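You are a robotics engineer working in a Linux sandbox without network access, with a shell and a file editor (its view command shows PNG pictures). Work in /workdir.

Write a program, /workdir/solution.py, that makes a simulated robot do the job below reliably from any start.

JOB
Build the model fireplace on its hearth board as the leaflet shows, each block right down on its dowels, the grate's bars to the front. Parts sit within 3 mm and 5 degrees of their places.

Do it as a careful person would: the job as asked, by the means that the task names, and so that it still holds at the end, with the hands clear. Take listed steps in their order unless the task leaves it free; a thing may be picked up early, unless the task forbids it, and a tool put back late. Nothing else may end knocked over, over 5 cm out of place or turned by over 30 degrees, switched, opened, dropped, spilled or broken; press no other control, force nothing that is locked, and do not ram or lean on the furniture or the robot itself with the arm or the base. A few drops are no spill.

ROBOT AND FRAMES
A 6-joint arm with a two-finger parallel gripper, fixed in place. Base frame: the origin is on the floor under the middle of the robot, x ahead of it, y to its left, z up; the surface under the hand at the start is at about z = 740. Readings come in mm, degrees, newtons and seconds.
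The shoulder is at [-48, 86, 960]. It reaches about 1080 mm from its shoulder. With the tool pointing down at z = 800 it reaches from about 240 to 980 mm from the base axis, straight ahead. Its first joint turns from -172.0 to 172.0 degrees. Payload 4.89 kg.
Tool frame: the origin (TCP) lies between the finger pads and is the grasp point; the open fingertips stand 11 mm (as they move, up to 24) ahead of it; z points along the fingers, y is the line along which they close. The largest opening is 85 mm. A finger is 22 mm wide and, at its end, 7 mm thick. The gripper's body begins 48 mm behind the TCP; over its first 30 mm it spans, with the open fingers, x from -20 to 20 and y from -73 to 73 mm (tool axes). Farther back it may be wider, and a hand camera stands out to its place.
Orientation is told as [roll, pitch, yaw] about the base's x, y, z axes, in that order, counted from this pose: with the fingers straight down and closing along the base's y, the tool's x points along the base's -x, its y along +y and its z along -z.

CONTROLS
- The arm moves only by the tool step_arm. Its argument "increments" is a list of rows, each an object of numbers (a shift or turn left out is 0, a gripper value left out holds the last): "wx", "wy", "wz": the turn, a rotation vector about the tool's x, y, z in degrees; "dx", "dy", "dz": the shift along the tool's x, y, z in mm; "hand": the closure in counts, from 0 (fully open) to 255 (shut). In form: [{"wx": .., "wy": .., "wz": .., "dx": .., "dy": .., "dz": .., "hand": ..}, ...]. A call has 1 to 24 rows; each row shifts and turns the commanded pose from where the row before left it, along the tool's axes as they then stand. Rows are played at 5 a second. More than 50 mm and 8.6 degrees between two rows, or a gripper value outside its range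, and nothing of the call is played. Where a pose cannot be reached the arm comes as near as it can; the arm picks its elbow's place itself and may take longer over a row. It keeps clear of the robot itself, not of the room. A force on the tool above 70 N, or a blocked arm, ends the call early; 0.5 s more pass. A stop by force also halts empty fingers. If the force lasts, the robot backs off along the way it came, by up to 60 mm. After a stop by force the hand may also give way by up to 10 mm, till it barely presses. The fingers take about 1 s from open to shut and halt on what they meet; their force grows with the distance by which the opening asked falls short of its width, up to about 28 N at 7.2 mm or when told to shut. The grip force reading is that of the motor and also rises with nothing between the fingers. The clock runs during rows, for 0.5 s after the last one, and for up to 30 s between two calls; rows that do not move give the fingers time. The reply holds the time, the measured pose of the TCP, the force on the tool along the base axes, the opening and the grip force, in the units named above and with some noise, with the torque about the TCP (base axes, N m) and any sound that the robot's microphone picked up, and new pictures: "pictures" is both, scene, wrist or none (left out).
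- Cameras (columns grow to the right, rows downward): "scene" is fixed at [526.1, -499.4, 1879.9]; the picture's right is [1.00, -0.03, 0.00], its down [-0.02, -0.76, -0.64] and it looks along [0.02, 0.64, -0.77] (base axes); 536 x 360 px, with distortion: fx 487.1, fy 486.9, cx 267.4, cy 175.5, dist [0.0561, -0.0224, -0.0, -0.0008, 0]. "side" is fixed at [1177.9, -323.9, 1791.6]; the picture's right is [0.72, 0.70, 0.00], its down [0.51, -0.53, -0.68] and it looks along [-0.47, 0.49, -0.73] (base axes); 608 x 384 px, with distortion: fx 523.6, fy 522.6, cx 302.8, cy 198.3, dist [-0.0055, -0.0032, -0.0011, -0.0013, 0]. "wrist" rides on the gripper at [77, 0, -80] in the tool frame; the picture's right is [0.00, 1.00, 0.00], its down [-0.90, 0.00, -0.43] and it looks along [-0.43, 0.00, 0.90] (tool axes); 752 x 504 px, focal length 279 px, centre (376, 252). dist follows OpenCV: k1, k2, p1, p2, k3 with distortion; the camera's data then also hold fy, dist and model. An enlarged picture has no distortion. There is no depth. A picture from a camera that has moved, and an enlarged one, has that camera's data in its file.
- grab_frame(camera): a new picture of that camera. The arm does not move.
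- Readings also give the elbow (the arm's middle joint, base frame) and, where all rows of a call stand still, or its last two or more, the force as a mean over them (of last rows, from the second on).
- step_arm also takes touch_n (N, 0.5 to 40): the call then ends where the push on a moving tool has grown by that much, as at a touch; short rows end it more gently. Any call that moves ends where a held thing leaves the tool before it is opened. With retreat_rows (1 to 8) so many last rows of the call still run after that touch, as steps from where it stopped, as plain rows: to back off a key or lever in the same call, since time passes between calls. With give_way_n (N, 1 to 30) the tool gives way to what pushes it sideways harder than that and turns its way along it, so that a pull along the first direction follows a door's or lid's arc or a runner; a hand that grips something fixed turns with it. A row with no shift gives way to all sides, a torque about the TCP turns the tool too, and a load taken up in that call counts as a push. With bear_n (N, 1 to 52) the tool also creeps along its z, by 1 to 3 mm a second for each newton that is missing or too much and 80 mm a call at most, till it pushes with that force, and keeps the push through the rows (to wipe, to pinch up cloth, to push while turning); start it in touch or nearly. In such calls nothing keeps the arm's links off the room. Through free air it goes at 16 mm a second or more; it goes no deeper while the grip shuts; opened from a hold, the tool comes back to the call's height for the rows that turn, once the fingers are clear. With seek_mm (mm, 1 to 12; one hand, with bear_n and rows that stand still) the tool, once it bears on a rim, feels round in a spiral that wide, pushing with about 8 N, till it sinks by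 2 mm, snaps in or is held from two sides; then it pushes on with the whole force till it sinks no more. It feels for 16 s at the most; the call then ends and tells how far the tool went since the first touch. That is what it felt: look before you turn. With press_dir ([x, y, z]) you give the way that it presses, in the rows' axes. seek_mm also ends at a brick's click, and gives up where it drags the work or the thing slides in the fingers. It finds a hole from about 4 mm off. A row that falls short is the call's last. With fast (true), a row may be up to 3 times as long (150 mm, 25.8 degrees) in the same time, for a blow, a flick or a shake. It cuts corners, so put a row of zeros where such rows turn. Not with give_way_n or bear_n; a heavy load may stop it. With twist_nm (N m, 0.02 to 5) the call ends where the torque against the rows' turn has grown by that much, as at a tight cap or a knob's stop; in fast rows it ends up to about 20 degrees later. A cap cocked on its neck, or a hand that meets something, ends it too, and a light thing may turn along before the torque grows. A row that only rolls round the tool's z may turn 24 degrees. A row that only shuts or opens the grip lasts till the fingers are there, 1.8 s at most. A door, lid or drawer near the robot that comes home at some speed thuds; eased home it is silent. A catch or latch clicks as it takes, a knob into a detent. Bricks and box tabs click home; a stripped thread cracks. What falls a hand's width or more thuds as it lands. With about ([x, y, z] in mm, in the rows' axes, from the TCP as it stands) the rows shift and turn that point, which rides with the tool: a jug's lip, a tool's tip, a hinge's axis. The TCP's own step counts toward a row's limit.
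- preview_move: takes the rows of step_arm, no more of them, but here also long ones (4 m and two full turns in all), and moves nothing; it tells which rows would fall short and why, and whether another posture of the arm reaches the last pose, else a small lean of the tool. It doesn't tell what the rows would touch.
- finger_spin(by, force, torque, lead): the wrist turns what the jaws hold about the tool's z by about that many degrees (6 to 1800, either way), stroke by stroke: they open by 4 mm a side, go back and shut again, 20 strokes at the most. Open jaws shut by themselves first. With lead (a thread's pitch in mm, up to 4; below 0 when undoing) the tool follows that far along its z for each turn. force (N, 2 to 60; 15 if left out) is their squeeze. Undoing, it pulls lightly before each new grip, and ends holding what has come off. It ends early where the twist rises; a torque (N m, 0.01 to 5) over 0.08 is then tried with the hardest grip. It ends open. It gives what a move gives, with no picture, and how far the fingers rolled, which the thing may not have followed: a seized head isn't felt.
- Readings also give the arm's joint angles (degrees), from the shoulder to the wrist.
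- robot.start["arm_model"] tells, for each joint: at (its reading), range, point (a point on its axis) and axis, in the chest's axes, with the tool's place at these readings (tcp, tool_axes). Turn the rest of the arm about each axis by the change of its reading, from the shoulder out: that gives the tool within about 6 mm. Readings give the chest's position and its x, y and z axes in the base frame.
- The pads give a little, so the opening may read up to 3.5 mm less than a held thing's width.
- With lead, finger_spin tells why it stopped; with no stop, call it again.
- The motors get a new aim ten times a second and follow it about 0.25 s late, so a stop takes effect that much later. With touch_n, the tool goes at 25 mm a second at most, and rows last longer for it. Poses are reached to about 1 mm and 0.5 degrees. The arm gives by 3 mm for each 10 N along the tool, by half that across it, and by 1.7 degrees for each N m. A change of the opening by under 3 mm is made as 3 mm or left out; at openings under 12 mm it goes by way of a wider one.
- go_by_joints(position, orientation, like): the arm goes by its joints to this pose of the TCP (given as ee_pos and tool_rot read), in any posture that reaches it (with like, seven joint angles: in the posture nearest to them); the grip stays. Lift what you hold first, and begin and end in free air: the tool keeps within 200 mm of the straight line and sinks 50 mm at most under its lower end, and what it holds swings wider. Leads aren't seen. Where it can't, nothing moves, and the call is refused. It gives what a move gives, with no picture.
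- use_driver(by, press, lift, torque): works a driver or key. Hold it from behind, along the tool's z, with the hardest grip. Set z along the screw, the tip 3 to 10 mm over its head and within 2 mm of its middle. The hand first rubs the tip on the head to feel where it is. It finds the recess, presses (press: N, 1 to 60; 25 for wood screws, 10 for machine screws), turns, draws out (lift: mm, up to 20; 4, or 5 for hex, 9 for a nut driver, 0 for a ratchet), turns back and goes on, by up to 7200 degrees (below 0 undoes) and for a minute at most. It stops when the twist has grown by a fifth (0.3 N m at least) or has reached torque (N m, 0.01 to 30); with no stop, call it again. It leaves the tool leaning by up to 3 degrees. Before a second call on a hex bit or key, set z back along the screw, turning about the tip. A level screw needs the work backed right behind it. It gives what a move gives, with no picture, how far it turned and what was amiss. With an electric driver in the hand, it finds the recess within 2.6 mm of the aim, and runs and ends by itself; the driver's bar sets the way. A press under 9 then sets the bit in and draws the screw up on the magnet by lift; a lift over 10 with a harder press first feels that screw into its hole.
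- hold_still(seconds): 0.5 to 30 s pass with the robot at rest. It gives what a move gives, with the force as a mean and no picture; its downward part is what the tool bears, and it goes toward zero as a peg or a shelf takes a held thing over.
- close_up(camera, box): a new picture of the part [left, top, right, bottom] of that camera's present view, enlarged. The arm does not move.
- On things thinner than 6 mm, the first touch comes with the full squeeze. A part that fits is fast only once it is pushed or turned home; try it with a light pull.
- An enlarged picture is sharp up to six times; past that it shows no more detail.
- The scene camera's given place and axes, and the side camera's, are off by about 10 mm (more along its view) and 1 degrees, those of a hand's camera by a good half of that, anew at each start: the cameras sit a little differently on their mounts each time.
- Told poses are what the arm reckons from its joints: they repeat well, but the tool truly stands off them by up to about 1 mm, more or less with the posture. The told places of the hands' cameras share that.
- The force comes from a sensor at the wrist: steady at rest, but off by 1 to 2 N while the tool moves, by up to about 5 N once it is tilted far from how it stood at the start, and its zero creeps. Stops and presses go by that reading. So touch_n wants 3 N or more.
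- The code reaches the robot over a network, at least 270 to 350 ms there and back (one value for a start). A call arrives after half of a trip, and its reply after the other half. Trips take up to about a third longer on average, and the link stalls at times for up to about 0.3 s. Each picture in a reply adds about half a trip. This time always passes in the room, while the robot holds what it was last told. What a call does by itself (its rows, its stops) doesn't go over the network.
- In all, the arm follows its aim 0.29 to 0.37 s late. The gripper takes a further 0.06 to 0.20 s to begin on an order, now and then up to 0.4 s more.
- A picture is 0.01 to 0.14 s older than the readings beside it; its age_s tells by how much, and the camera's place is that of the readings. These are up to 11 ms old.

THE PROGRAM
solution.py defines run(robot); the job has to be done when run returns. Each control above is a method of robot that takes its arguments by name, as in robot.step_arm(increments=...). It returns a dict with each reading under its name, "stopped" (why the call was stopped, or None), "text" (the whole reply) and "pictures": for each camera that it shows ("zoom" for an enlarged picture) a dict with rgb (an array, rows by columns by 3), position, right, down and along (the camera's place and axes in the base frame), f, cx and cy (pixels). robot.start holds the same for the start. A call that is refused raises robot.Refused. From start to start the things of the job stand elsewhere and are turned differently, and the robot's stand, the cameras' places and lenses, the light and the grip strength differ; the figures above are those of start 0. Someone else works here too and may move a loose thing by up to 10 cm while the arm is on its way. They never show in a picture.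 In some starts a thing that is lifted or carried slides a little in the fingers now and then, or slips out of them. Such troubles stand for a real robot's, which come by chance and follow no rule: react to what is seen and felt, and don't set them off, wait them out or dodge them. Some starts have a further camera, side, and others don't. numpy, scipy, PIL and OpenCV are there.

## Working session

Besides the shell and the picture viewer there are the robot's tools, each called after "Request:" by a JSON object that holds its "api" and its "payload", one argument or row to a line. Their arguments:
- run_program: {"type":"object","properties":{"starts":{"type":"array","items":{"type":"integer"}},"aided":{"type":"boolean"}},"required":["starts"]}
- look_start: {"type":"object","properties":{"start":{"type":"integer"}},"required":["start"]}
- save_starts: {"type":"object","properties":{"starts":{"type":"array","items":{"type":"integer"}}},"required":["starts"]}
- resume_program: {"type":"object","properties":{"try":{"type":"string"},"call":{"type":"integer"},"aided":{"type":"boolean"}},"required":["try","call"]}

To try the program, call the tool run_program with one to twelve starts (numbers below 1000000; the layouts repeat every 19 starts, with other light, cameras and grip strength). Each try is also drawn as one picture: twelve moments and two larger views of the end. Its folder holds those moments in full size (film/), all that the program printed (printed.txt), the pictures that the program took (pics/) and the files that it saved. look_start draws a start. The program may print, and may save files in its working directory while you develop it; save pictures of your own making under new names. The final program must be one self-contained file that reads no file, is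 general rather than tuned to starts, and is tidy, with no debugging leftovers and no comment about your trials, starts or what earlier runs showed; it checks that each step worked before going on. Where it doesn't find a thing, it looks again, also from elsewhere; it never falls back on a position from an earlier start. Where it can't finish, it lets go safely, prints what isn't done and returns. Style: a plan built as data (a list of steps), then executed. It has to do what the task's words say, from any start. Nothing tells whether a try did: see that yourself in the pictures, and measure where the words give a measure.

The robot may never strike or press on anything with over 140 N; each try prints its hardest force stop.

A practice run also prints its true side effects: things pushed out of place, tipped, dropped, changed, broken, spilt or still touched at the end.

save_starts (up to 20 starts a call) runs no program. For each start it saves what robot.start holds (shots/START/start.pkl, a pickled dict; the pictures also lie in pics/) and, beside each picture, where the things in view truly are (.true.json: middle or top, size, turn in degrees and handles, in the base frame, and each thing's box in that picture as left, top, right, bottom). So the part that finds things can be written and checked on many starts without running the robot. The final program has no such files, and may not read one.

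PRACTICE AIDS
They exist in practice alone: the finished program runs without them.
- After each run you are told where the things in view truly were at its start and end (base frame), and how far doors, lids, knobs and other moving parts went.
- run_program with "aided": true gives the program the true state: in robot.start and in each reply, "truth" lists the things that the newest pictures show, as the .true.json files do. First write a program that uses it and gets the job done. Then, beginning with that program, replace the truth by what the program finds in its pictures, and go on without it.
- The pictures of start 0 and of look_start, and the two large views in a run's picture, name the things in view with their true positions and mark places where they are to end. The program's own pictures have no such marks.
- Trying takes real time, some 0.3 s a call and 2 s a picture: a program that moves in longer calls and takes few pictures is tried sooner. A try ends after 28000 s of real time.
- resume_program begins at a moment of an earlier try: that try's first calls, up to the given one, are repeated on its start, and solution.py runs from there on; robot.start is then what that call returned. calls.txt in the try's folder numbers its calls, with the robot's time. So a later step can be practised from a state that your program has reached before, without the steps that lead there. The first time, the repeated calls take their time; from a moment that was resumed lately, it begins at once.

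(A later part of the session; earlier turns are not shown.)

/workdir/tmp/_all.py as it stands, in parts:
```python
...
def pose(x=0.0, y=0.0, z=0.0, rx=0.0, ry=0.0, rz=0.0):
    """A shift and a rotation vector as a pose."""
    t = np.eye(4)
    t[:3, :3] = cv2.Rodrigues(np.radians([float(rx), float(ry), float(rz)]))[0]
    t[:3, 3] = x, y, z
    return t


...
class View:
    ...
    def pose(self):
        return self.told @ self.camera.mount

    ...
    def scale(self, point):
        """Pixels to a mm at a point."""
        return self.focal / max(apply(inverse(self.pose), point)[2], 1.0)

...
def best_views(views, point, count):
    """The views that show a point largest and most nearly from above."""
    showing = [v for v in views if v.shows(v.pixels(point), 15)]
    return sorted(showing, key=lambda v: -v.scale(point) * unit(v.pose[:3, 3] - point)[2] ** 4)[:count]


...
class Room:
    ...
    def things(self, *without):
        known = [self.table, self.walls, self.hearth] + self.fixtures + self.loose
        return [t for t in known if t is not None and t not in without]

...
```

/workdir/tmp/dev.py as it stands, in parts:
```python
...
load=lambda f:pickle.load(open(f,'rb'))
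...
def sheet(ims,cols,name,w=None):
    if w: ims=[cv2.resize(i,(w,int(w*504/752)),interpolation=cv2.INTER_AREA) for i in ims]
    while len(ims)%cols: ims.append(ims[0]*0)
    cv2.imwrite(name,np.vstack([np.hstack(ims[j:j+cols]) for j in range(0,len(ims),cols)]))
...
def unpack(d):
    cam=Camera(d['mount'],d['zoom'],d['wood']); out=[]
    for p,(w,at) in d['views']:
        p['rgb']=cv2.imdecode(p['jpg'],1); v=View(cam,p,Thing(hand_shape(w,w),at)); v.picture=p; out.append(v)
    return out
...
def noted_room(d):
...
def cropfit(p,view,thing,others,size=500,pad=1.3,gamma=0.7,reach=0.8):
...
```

```bash
cd /workdir; python3 tmp/sum.py runs/028_start104 runs/028_start102 runs/028_start113 | sed -e 's/[.:]* p/ p/g' | cut -c1-1500
```

```text
== runs/028_start104
 S#1:0/5.8 cal 0.83 7.2 S#3:12/7.2
c36 grate LOOK#5 [169.0]....... stand 0.2
c62 left log rac...: stand 0.1
c85 right log ra HEARTH#39 0.64 [-1.4, 0.2]: stand 0.2
c105 chimney brea HEARTH#49 0.7 [1.4, -0.1] p3:1.6 p12:0.3 PRESS20 [0.1, -0.1]
c137 left pier LOOK#58 [232.0] TROUBLE something has been moved S#60:8/7.0
c155 left pier LOOK#62 [297.0] held#66 0.64 (-0.2 22.0 1.5)  [-0.3 -0.7 0.0] y 0 t 1 p3:1.6 p12:0.7 held#71 0.68 (-0.2 22.0 1.4)  [-0.1 0.2 0.6] y -0 t 0 PRESS20 [-0.1, -0.1]
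c187 right pier LOOK#75 [154.0] TROUBLE something has been moved S#77:7/6.7
c205 right pier LOOK#79 [57.0] held#83 0.8 (0.0 1.7 1.7)  [-0.3 -0.2 0.6] y 0 t 2 p3:2.0 p12:0.4 held#90 0.8 (-0.0 1.8 1.7)  [-0.1 -0.6 0.2] y -0 t 0 PLACED#91 0.81 [-0.3, -2.6, -0.7, 20.0] PRESS20 [-0.0, -0.0]
c239 wall panel !stop c250: stopped in row 10: LEFT; the commanded pose is now the measured one [-278.  TROUBLE stopped in row 10: the held thing left the S#99:5/6.8 fallen wall panel#100 0.72 [7.2, -0.0, 10.0, 0.1] S#101:6/6.8
c274 wall panel (shift) TROUBLE there is no free way for the hand !stop c286: stopped in row 1: LEFT; the commanded pose is now the measured one [-312.   TROUBLE stopped in row 1: the held thing left the  !stop c287: stopped in row 1: LEFT; the commanded pose is now the measured one [-311.   TROUBLE stopped in row 1: the held thing left the  S#110:5/6.6 fallen wall panel#111 0.66 [6.6, -0.0, 10.0, -0.0] S#112:6/6.6
c311 wall panel (shift) !stop c327: stopped in row 1: the arm was blocked (forearm on something outside); the commanded pose is now the TROUBLE stopped in row 1: the arm was blocked (for !stop c333: stopped in row 1: the arm was blocked (forearm on something outside); the commanded pose is now the TROUBLE stopped in row 1: the arm was blocked (for !stop c339: stopped in row 1: the arm was blocked (forearm on something outside); the commanded pose is now the TROUBLE stopped in row 1: the arm was blocked (for !stop c345: stopped in row 1: the arm was blocked (forearm on something outside); the commanded pose is now the TROUBLE stopped in row 1: the arm was blocked (for..: !stop c354: stopped in row 8: the arm was blocked (forearm on something outside); the commanded pose is now the stand 12.9 TROUBLE the wall panel does not come to stand..... !stop c365: stopped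 in row 5: the arm was blocked (forearm on something outside); the commanded pose is now the stand 13.4 TROUBLE the wall panel does not come to stand...: !stop c375: stopped in row 5: the arm was blocked (forearm on something outside); the commanded pose is now the stand 14.6 !stop c376: stopped in row 3: the arm was blocked (forearm on something outside); the commanded pose is now the end#146 0.0 []
== runs/028_start102
 S#1:0/8.5 cal 0.73 7.4 S#3:12/6.2
c36 grate LOOK#5 [761.0, 43.0]....... stand 0.2
c62 left log rac.: stand -0.1
c83 right log ra:.: stand -0.3
c105 chimney brea p3:2.3 p12:0.1 PRESS20 [0.1, 0.1]
c141 left pier held#64 0.8 (-0.1 2.7 0.0)  [0.8 0.3 0.0] y 0 t 0 p3:1.6 p12:-0.1 held#70 0.81 (-0.2 2.8 0.1)  [0.7 0.2 -0.2] y 0 t 0 PRESS20 [0.1, 0.3]
c175 right pier p3:2.6 p12:0.1 PRESS20 [-0.0, 0.1]
c208 wall panel PRE#88 0.65 !stop c218: stopped in row 3: LEFT; the commanded pose is now the measured one [-314.   TROUBLE stopped in row 3: the held thing left the  S#92:5/7.5 fallen wall panel#93 0.78 [6.4, -0.0, -0.0, 10.0] S#94:6/6.4
c242 wall panel LOOK#96 [429.0] held#100 0.79 (-0.9 1.1 3.2)  [1.1 0.2 -1.2] y -0 t 3 p3:73.0@0.0,1.6 held#106 0.83 (-1.0 1.4 3.0)  [0.6 -0.1 -0.7] y -0 t 1 p3:4.5@0.0,0.2 p12:-0.6@0.0,0.2 PRESS20 [0.1, 0.1]
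c284 lintel TROUBLE there is no free way for the hand TROUBLE the hearth board is not in sight TROUBLE the hearth board is not in sight TROUBLE the hearth board is not in sight TROUBLE the hearth board is not in sight TROUBLE the hearth board is not in sight TROUBLE the hearth board is not in sight TROUBLE the hearth board is not in sight TROUBLE the hearth board is not in sight TROUBLE the hearth board is not in sight end#127 0.0 []
== runs/028_start113
 S#1:0/6.6 cal 0.76 7.8 S#3:12/6.2
c36 grate:.: stand 0.4
c58 left log rac !stop c70: stopped in row 5: LEFT; the commanded pose is now the measured one [ -18. -1 TROUBLE stopped in row 5: the held thing left the  S#22:10/6.2 fallen log rack#23 0.79 [7.2, 0.1, 0.1, 10.0] S#24:11/6.2
c104 left log rac LOOK#27 [290.0] !stop c116: stopped in row 6: LEFT; the commanded pose is now the measured one [ -39. - TROUBLE stopped in row 6: the held thing left the  S#32:10/6.7 fallen log rack#33 0.73 [6.9, 0.2, 0.0, 10.0] S#34:11/6.7
c149 left log rac..... stand 0.1
c174 right log ra !stop c185: stopped in row 13: LEFT; the commanded pose is now the measured one [-383.  TROUBLE stopped in row 13: the held thing left the S#56:9/6.2 fallen log rack#57 0.68 [6.7, 0.0, -0.1, 10.0] S#58:10/6.2
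c220 right log ra HEARTH#67 0.61 [-1.2, -0.3].: stand 0.3
c241 chimney brea HEARTH#78 0.56 [1.3, 0.0] p3:1.9 p12:0.7 PRESS20 [0.1, 0.3]
c276 left pier !stop c286: stopped in row 4: LEFT; the commanded pose is now the measured one [-314.   TROUBLE stopped in row 4: the held thing left the  S#95:7/6.1 fallen brick pier#96 0.67 [6.9, -0.0, -10.0, 0.0] S#97:8/6.1
c310 left pier !stop c321: stopped in row 4: LEFT; the commanded pose is now the measured one [ 424. - TROUBLE stopped in row 4: the held thing left the  S#104:6/6.3 fallen brick pier#105 0.7 [6.8, -10.0, 0.0, 0.0] fallen brick pier#106 0.66 [0.0, -2.2, -0.0, 9.8] S#107:8/6.3
c349 left pier (shift) held#113 0.74 (0.0 0.0 0.0)  [-6.3 0.6 3.7] y -0 t 180..: stand 7.1 TROUBLE the brick pier does not come to stand held#119 0.74 (0.0 0.0 0.0)  [-6.0 0.2 3.1] y -0 t 180: stand 7.4 TROUBLE the brick pier does not come to stand held#123 0.72 (0.0 0.0 0.0)  [-5.5 0.0 3.5] y -0 t 180: TROUBLE a pose is out of reach held#126 0.72 (0.0 0.0 0.0)  [-6.1 0.5 3.8] y -0 t 180... stand 7.3 TROUBLE the brick pier does not come to stand held#132 0.73 (0.0 0.0 0.0)  [-6.5 -0.2 3.7] y -0 t 180.: stand 7.0 TROUBLE the brick pier does not come to stand held#137 0.72 (0.0 0.0 0.0)  [-5.9 -0.1 2.8] y -0 t 180: stand 7.4 TROUBLE the brick pier does not come to stand held#141 0.72 (0.0 0.0 0.0)  [-5.9 -0.1 3.3] y -0 t 180: stand 7.3 TROUBLE the brick pier does not come to stand held#145 0.72 (0.0 0.0 0.0)  [-5.9 0.4 3.1] y -0 t 180: stand 7.2 TROUBLE the brick pier does not come to stand held#149 0.72 (0.0 0.0 0.0)  [-6.2 0.1 4.0] y -0 t 180: stand 7.3 end#152 0.0 []
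```

View /workdir/runs/028_start104/film.png

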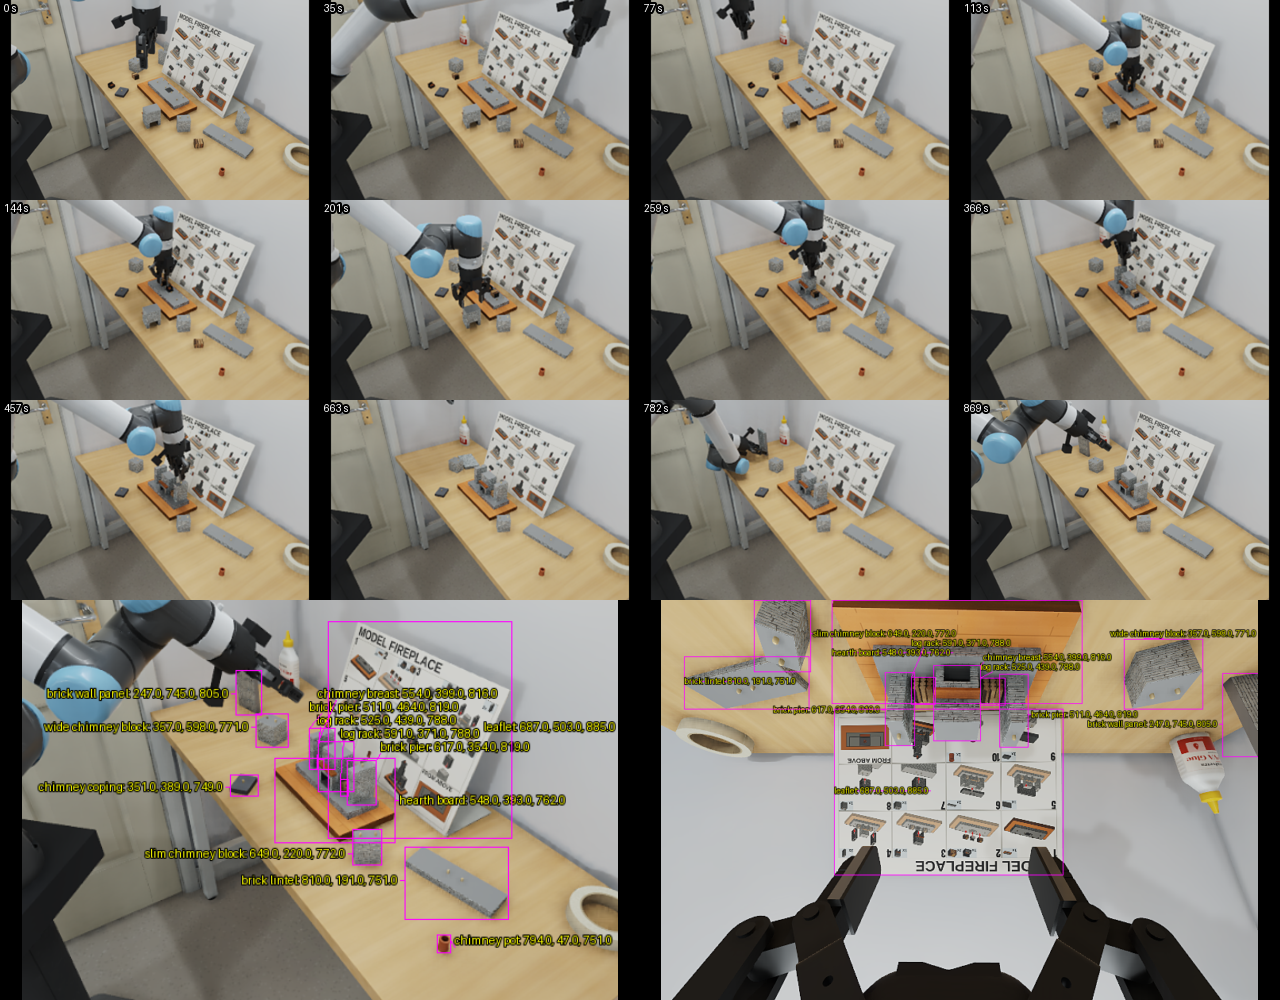

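```bash
cd /workdir && grep -v settle runs/028_start104/log.txt | sed -n '/== wall panel/,$p' | cut -c1-200 | head -60; echo; grep -v settle runs/028_start102/log.txt | tail -16 | cut -c1-200; echo;  grep -v settle runs/028_start113/log.txt | sed -n '/c310/,/c374/p' | cut -c1-200
```

```text
 93 c239 == wall panel 1.00 [180.0, -0.0, 0.0, 48.0, -0.0, 75.7, 48.6, 113.5, 0.0, 0.0, 10.0] 
 94 c241 lookout    0.00 [] 
 95 c244 pre        0.76 [0.1, 0.7, 0.0, 0.0, 0.0, -0.2, 20.0] true-est(tool) [0.0, 0.9, -0.4] yaw 0 tilt 0
 96 c247 grip       -0.10 [0.2, 0.0, -1.1, 0.1, 0.1, 0.1] 
 97 c248 gripped    0.00 [] true-est(tool) [0.3, 0.3, 1.1] yaw 0 tilt 16
    stop c250: stopped in row 10: the held thing left the tool; the commanded pose is now the measured one [-278.  233.   51.]
 98 c250 TROUBLE stopped in row 10: the held thing left the tool; the commanded pose is now the measured one 0.00 [] 
 99 c267 survey     5.00 [9.8, 6.8, 7.3, 7.6, 9.0, 9.3, 9.1] 
100 c274 fallen wall panel 0.72 [7.2, -0.0, 10.0, 0.1] true-est(tool) [-0.1, -0.2, -0.2] yaw -0 tilt 90
101 c274 survey     6.00 [9.8, 6.8, 7.3, 7.6, 9.0, 9.3, 9.1, 7.1] 
102 c274 == wall panel 0.00 [29.0, 0.0, -90.0, -14.7, 12.6, 38.7, 83.2, 84.3, 0.0, 10.0, 0.0] 
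103 c277 lookout    0.00 [] 
104 c280 pre        0.80 [-0.8, 0.0, -0.1, 0.0, 0.1, 0.0, 20.0] true-est(tool) [-0.7, 0.0, 0.2] yaw -0 tilt 90
105 c283 grip       0.00 [-0.4, 0.1, 0.5, -0.0, 0.1, 0.1] 
106 c284 gripped    0.00 [] true-est(tool) [-0.8, 0.3, 0.5] yaw -0 tilt 90
107 c285 TROUBLE there is no free way for the hand 0.00 [] 
    stop c286: stopped in row 1: the held thing left the tool; the commanded pose is now the measured one [-312.  128.   90.]
108 c286 TROUBLE stopped in row 1: the held thing left the tool; the commanded pose is now the measured one 0.00 [] 
    stop c287: stopped in row 1: the held thing left the tool; the commanded pose is now the measured one [-311.  128.  100.]
109 c287 TROUBLE stopped in row 1: the held thing left the tool; the commanded pose is now the measured one 0.00 [] 
110 c304 survey     5.00 [9.5, 7.2, 6.6, 8.1, 8.9, 8.1, 9.2] 
111 c311 fallen wall panel 0.66 [6.6, -0.0, 10.0, -0.0] true-est(tool) [0.3, -0.6, 0.1] yaw -0 tilt 90
112 c311 survey     6.00 [9.5, 7.2, 6.6, 8.1, 8.9, 8.1, 9.2, 6.9] 
113 c311 == wall panel 0.00 [151.0, -0.0, 90.0, -41.3, 12.6, 38.7, 83.2, 140.3, 0.0, 10.0, 0.0] 
114 c313 lookout    0.00 [] 
115 c316 pre        0.92 [0.3, 0.0, -0.2, 0.0, -0.2, -0.0, 20.0] true-est(tool) [-0.5, -0.2, 0.1] yaw -0 tilt 90
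116 c319 grip       -0.30 [-0.1, 0.2, -0.2, -0.1, 0.4, -0.2] 
117 c320 gripped    0.00 [] true-est(tool) [-0.6, -0.2, 0.1] yaw 0 tilt 90
118 c324 held       0.91 [0.0, 0.0, 0.0, 0.0, 0.0, 0.0] true-est(tool) [0.3, -0.3, 0.0] yaw 5 tilt 90
    stop c327: stopped in row 1: the arm was blocked (forearm on something outside); the commanded pose is now the measured o [-470.   50.   77.]
119 c327 TROUBLE stopped in row 1: the arm was blocked (forearm on something outside); the commanded pose is now the measured one 0.00 [] 
120 c330 held       0.92 [0.0, 0.0, 0.0, 0.0, 0.0, 0.0] true-est(tool) [0.1, 0.4, 0.0] yaw 27 tilt 90
    stop c333: stopped in row 1: the arm was blocked (forearm on something outside); the commanded pose is now the measured o [-498.   19.   75.]
121 c333 TROUBLE stopped in row 1: the arm was blocked (forearm on something outside); the commanded pose is now the measured one 0.00 [] 
122 c336 held       0.92 [0.0, 0.0, 0.0, 0.0, 0.0, 0.0] true-est(tool) [0.3, 0.1, 1.0] yaw 12 tilt 90
    stop c339: stopped in row 1: the arm was blocked (forearm on something outside); the commanded pose is now the measured o [-498.   20.   75.]
123 c339 TROUBLE stopped in row 1: the arm was blocked (forearm on something outside); the commanded pose is now the measured one 0.00 [] 
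124 c342 held       0.91 [0.0, 0.0, 0.0, 0.0, 0.0, 0.0] true-est(tool) [-0.9, 0.1, 0.4] yaw 24 tilt 90
    stop c345: stopped in row 1: the arm was blocked (forearm on something outside); the commanded pose is now the measured o [-498.   20.   77.]
125 c345 TROUBLE stopped in row 1: the arm was blocked (forearm on something outside); the commanded pose is now the measured one 0.00 [] 
126 c348 held       0.91 [0.0, 0.0, 0.0, 0.0, 0.0, 0.0] true-est(tool) [0.5, -0.5, -0.0] yaw -10 tilt 90
    stop c354: stopped in row 8: the arm was blocked (forearm on something outside); the commanded pose is now the measured o [-498.   19.   76.]
130 c354 stand      1.00 [12.9] 
131 c354 TROUBLE the wall panel does not come to stand 0.00 [] 
132 c357 held       0.91 [0.0, 0.0, 0.0, 0.0, 0.0, 0.0] true-est(tool) [0.2, 0.4, 0.1] yaw -8 tilt 90
    stop c365: stopped in row 5: the arm was blocked (forearm on something outside); the commanded pose is now the measured o [-498.   19.   78.]
138 c365 stand      1.00 [13.4] 
139 c365 TROUBLE the wall panel does not come to stand 0.00 [] 
140 c368 held       0.90 [0.0, 0.0, 0.0, 0.0, 0.0, 0.0] true-est(tool) [-0.2, -0.2, 0.9] yaw -2 tilt 90
    stop c375: stopped in row 5: the arm was blocked (forearm on something outside); the commanded pose is now the measured o [-498.   19.   79.]
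145 c375 stand      1.00 [14.6] 
    stop c376: stopped in row 3: the arm was blocked (forearm on something outside); the commanded pose is now the measured o [-498.   19.   81.]
146 c381 end        0.00 [] true-est(tool) [-0.4, -0.8, -0.1] yaw 0 tilt 0

112 c270 push       12.00 [-0.6, 0.0, 0.2, -0.4] 
113 c273 placed     0.96 [0.0, -0.0, 0.0, 0.0, 0.0, -0.3, 20.0] true-est(tool) [0.7, -1.1, -0.6] yaw -0 tilt 0
114 c284 press      20.00 [0.1, 0.1] 
115 c284 == lintel  1.00 [-0.0, 29.0, 0.0, -17.9, -0.0, 25.3, 29.9, 29.9, 0.0, 0.0, 10.0] 
116 c286 lookout    0.00 [] 
117 c287 TROUBLE there is no free way for the hand 0.00 [] 
118 c287 TROUBLE the hearth board is not in sight 0.00 [] 
119 c287 TROUBLE the hearth board is not in sight 0.00 [] 
120 c287 TROUBLE the hearth board is not in sight 0.00 [] 
121 c287 TROUBLE the hearth board is not in sight 0.00 [] 
122 c287 TROUBLE the hearth board is not in sight 0.00 [] 
123 c287 TROUBLE the hearth board is not in sight 0.00 [] 
124 c287 TROUBLE the hearth board is not in sight 0.00 [] 
125 c287 TROUBLE the hearth board is not in sight 0.00 [] 
126 c287 TROUBLE the hearth board is not in sight 0.00 [] 
127 c288 end        0.00 [] true-est(tool) [0.5, 0.4, -0.6] yaw 0 tilt 0

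 96 c310 fallen brick pier 0.67 [6.9, -0.0, -10.0, 0.0] true-est(tool) [-0.0, -0.2, 0.6] yaw -0 tilt 90
 97 c310 survey     8.00 [9.1, 6.1, 8.5, 8.9, 7.5, 8.0, 8.7, 7.4, 8.0, 6.6] 
 98 c310 == left pier 1.00 [-90.0, -0.0, 0.0, 0.0, 0.0, 75.7, 50.0, 51.3, 0.0, 0.0, 10.0] 
 99 c313 lookout    0.00 [] 
100 c316 pre        0.94 [0.2, 0.1, 0.0, 0.0, 0.0, -0.1, 20.0] true-est(tool) [-0.2, -0.2, -0.1] yaw -0 tilt 0
101 c319 grip       0.00 [0.2, 0.6, -0.1, 0.0, -0.1, -0.2] 
102 c320 gripped    0.00 [] true-est(tool) [0.8, 0.2, 0.1] yaw 0 tilt 0
    stop c321: stopped in row 4: the held thing left the tool; the commanded pose is now the measured one [ 424. -132.    0.]
103 c321 TROUBLE stopped in row 4: the held thing left the tool; the commanded pose is now the measured one 0.00 [] 
104 c338 survey     6.00 [9.8, 6.3, 8.4, 7.6, 8.3, 9.2, 7.7, 7.7] 
105 c349 fallen brick pier 0.70 [6.8, -10.0, 0.0, 0.0] true-est(tool) [4.6, 5.3, -0.0] yaw -39 tilt 90
106 c349 fallen brick pier 0.66 [0.0, -2.2, -0.0, 9.8] true-est(tool) [-52.2, -86.1, 42.1] yaw 31 tilt 90
107 c349 survey     8.00 [9.8, 6.3, 8.4, 7.6, 8.3, 9.2, 7.7, 7.7, 6.6, 6.6] 
108 c349 == left pier 0.00 [-180.0, -61.0, 0.0, -15.4, -0.0, 40.6, 35.1, 73.4, -10.0, -0.0, 0.0] 
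109 c352 lookout    0.00 [] 
110 c355 pre        0.79 [-0.0, 0.0, 0.0, -0.0, -0.0, 0.0, 20.0] true-est(tool) [-6.2, -0.4, 3.3] yaw 89 tilt 90
111 c358 grip       0.30 [0.3, 0.5, -0.1, -0.1, 0.0, 0.1] 
112 c359 gripped    0.00 [] true-est(tool) [-6.2, 0.0, 3.5] yaw -72 tilt 90
113 c363 held       0.74 [0.0, 0.0, 0.0, 0.0, 0.0, 0.0] true-est(tool) [-6.3, 0.6, 3.7] yaw -0 tilt 180
117 c368 stand      1.00 [7.1] 
118 c368 TROUBLE the brick pier does not come to stand 0.00 [] 
119 c371 held       0.74 [0.0, 0.0, 0.0, 0.0, 0.0, 0.0] true-est(tool) [-6.0, 0.2, 3.1] yaw -0 tilt 180
121 c374 stand      1.00 [7.4] 
```

View /workdir/runs/028_start102/film.png

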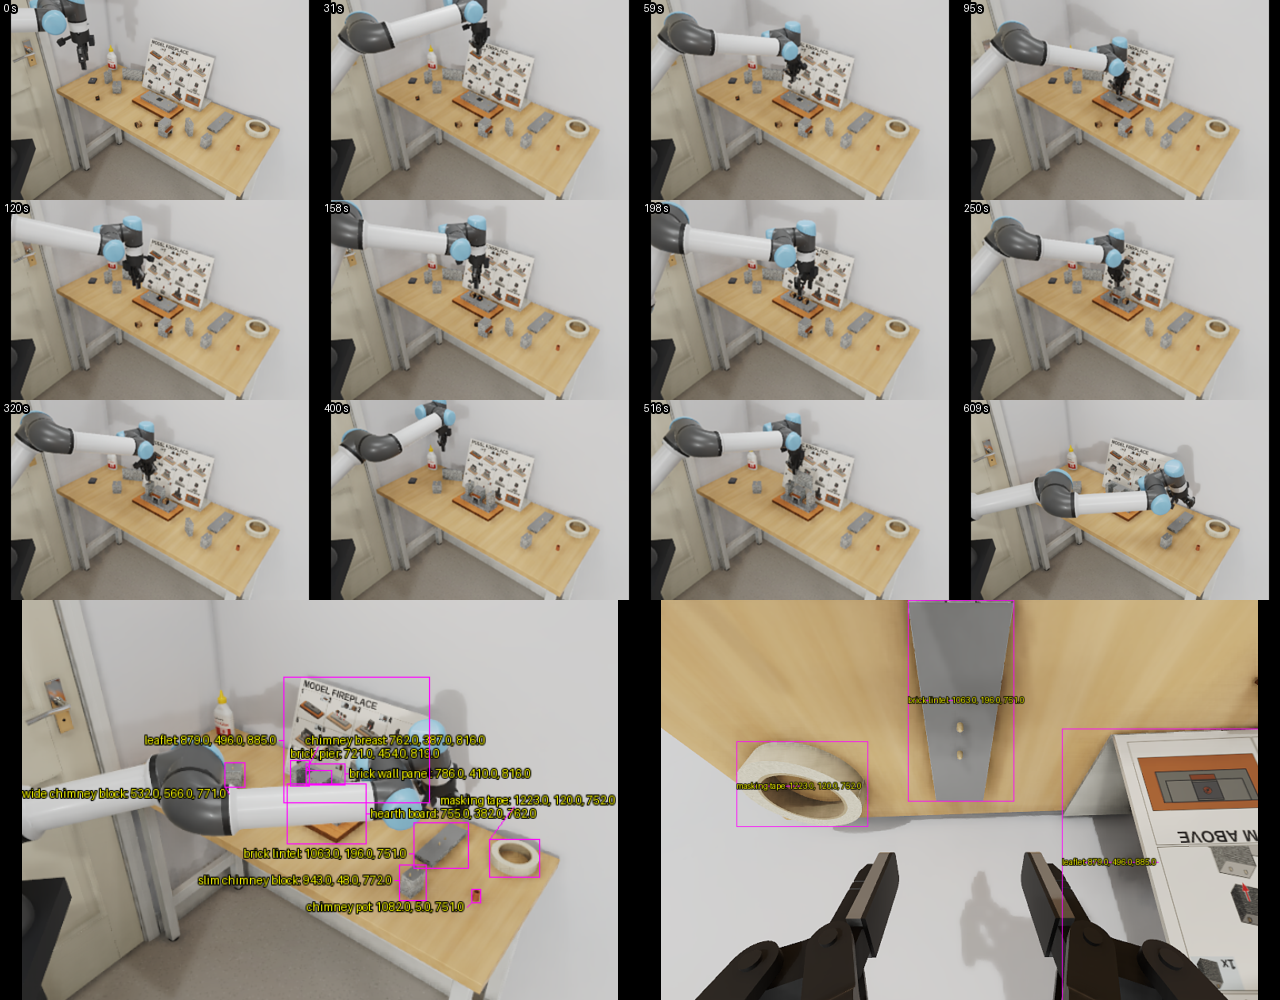

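```bash
cd /workdir && cat tmp/t47.py; cat tmp/t54.py; cat tmp/h_drop.py; cat tmp/mkres.py; ls runs/028_start113/*.pkl | tail -22 | xargs -n1 basename | tr '\n' ' '
```

```text
exec(open('/workdir/tmp/rooms.py').read())
ims=[]
for f in sys.argv[1:]:
    v,t,o,d=noted(glob.glob(f'/workdir/runs/{f}_*.pkl')[0])
    im=np.ascontiguousarray(d['picture']['rgb'][...,::-1]); im=(255*(im/255)**0.7).astype('u1')
    for ol in outlines([v],t,o,1.5):
        for q,fo in zip(v.pixels(apply(t.pose,ol.points)),ol.found): cv2.circle(im,tuple((q*16).astype(int)),32,(0,255,0) if fo else (0,0,255),-1,cv2.LINE_AA,4)
    wire(im,v,v.hand,col=(255,128,0)); cv2.putText(im,f,(5,20),0,0.7,(0,255,255),2); ims.append(im)
sheet(ims,3,'/workdir/tmp/o.png',620)
exec(open('/workdir/tmp/rooms.py').read())
d=load(sys.argv[1]); vs=unpack(d); room=noted_room(d); ims=[]; print(d['wood'])
for v in vs[-int(sys.argv[2]):]:
    im=v.picture['rgb'][...,::-1].copy(); u=v.unexplained(room.things()[:3])
    cs,_=cv2.findContours(u,cv2.RETR_LIST,cv2.CHAIN_APPROX_NONE); cv2.drawContours(im,cs,-1,(0,0,255),2)
    cs,_=cv2.findContours(v.silhouette([room.table]),cv2.RETR_LIST,cv2.CHAIN_APPROX_NONE); cv2.drawContours(im,cs,-1,(255,0,0),1); ims.append(im)
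sheet(ims,3,'tmp/o.png',560)
class _Stop(BaseException): pass
_rng=None; _dropped=set(); _last=[None]
_carry=Builder.carry
def _carry2(self,target,height):
    global _rng
    if _rng is None: _rng=np.random.default_rng(int(abs(self.robot.start['ee_pos'][0]*1000+self.robot.start['ee_pos'][1]*10))+SEED)
    n=len(self.done); load=self.load
    if n in _dropped or _rng.random()>CHANCE[n]: _dropped.add(n); return _carry(self,target,height)
    _dropped.add(n)
    path=self.room.carry(self.arm.aim,raised(load.tool(target),height),load.grasp.hand(),hanging(load.kind,load.held))
    k=int(_rng.integers(0,len(path))); first=max(0,k-16); self.arm.follow(path[:first]); chunk=path[first:k+3]
    rows=[dict(zip(("dx","dy","dz","wx","wy","wz"),map(float,numbers(inverse(a)@b)))) for a,b in zip([self.arm.aim]+chunk,chunk)]
    rows[k-first]['hand']=int(max(0,(OPEN-load.grasp.width-14)*3))
    self.arm._call(rows); self.arm.aim=self.arm.at; self.arm.set_width(0)
    note('DROPPED %s row %d/%d'%(load.kind.name,k,len(path)),None,None,0,numbers(inverse(self.room.hearth.pose)@path[k]@load.held)[:3]); _last[0]=load.kind
    raise Trouble('let fall')
Builder.carry=_carry2
_stock=Builder.take_stock; _lost=[0]
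def _stock2(self,kinds):
    _stock(self,kinds)
    lost=Counter(kinds)-Counter(t.kind for t in self.room.loose)
    known=self.room.loose+[Thing(s.kind,self.places(s)[0]) for s in self.done]
    for k in set(lost)|({_last[0]} if _last[0] else set()):
        for t in _B.truth:
            if t['name'].endswith(k.name):
                near=min([np.linalg.norm(p.middle-t['centre']) for p in known if p.kind is k],default=999)
                note('LANDED '+k.name,None,None,near,[*apply(inverse(self.room.hearth.pose),t['centre']),t['tilt']])
                if k in lost and near>15:
                    _lost[0]+=1
                    if _lost[0]==3: note('lost',self.inspect(np.array(t['centre']))+self.scan(),Thing(k,pose(*t['centre']))); print('LOST',k.name); raise _Stop
    if not lost: _lost[0]=0
    _last[0]=None
Builder.take_stock=_stock2
_run0=_run
def _run(robot):
    try: _run0(robot)
    except _Stop: pass
SEED=1; CHANCE=[.25,.2,.2,.35,.35,.35,.6,.5,.5,.5,.6,.6]
# usage: mkres.py NOTE.pkl -> tmp/res.py (restores camera, room and done steps when a try is resumed)
import pickle,sys,base64,glob,os
d=pickle.load(open(sys.argv[1],'rb')); d.pop('views'); d.pop('truth')
run=os.path.dirname(sys.argv[1]); s=int(run.split('start')[-1])
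st=pickle.load(open(f'{run}/start.pkl','rb')) if os.path.exists(f'{run}/start.pkl') else pickle.load(open(f'/workdir/shots/{s%19}/start.pkl','rb'))
d['start']={k:st[k] for k in('arm_model','chest position','ee_pos')}
open('/workdir/tmp/res.py','w').write('''
import base64
_D=pickle.loads(base64.b64decode(%r))
_ki=Kinematics.__init__
Kinematics.__init__=lambda s,start:_ki(s,_D['start'])
_bi2=Builder.__init__
def _binit2(self,robot,plan):
    robot.start.setdefault('pictures',{}); robot.start['pictures']['wrist']=robot.grab_frame(camera='wrist')['pictures']['wrist']
    if 'ee_pos' not in robot.start: robot.start.update({k:v for k,v in robot.hold_still(seconds=0.5).items() if k!='pictures'})
    _bi2(self,robot,plan); d=_D; room=self.room
    ALLK={k.name:k for k in [HEARTH,GRATE,RACK,BREAST,PIER,PANEL,LINTEL,WIDE,SLIM,COPING,POT,LEAFLET,TAPE]}
    self.camera.mount,self.camera.zoom,self.camera.wood=d['mount'],d['zoom'],d['wood']
    self.done=[s for s in PLAN if s.name in d['done']]; self.calibrated=True
    for n,p,size in d['things']:
        if n=='table': room.table,room.walls=[Thing(k,p) for k in furniture(*size[:2])]
        elif n=='hearth board': room.hearth=Thing(hearth_with(self.done),p)
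        elif n in("leaflet","tape roll"): room.fixtures.append(Thing(ALLK[n],p))
        elif n in ALLK: room.loose.append(Thing(ALLK[n],p))
    if d['clutter']: room.fixtures.append(Thing(Kind('clutter',(0,0,0),[Solid('stone',o,f) for o,f in d['clutter']]),np.eye(4)))
    self.lens=View(self.camera,self.picture(),Thing(self.hand(),self.arm.at)); self.rig=inverse(self.arm.at)@self.lens.told
Builder.__init__=_binit2
'''%base64.b64encode(pickle.dumps(d)))
n093_gripped.pkl n095_survey.pkl n097_survey.pkl n099_lookout.pkl n100_pre.pkl n102_gripped.pkl n104_survey.pkl n107_survey.pkl n109_lookout.pkl n110_pre.pkl n112_gripped.pkl n113_held.pkl n119_held.pkl n123_held.pkl n126_held.pkl n132_held.pkl n137_held.pkl n141_held.pkl n145_held.pkl n149_held.pkl n152_end.pkl start.pkl 
```

```bash
cd /workdir && cat > tmp/t57.py <<'EOF'
exec(open('/workdir/tmp/rooms.py').read())
# crops of the fallen (non-upright) things of a survey note in its last views
d=load(sys.argv[1]); views=unpack(d); room=noted_room(d); ims=[]
for t in room.loose:
    if not t.upright:
        print(t.kind.name,t.middle,t.pose[2,:3])
        vs=sorted(best_views(views,t.middle,len(views)),key=lambda v:-v.scale(t.middle))[:4]
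        ims+=[cropfit(v.picture,v,t,room.things(t),320,1.7,reach=1.5) for v in vs]+[np.zeros((320,320,3),'u1')]*(4-len(vs))
sheet(ims,4,'/workdir/tmp/o.png')
for t in d['truth']:
    if t.get('tilt',0)>3: print(t['name'],t['centre'],t['yaw'],t['tilt'])
EOF
python3 tmp/t57.py runs/028_start113/n107_survey.pkl
```

```text
brick pier [ 973.72 -108.77  749.91] [-1. -0.  0.]
brick pier [1064.86 -167.32  779.47] [-0.22 -0.    0.98]
brick pier [546.0, 557.0, 766.0] 97.0 90
brick pier [977.0, -110.0, 750.0] -14.0 90
```

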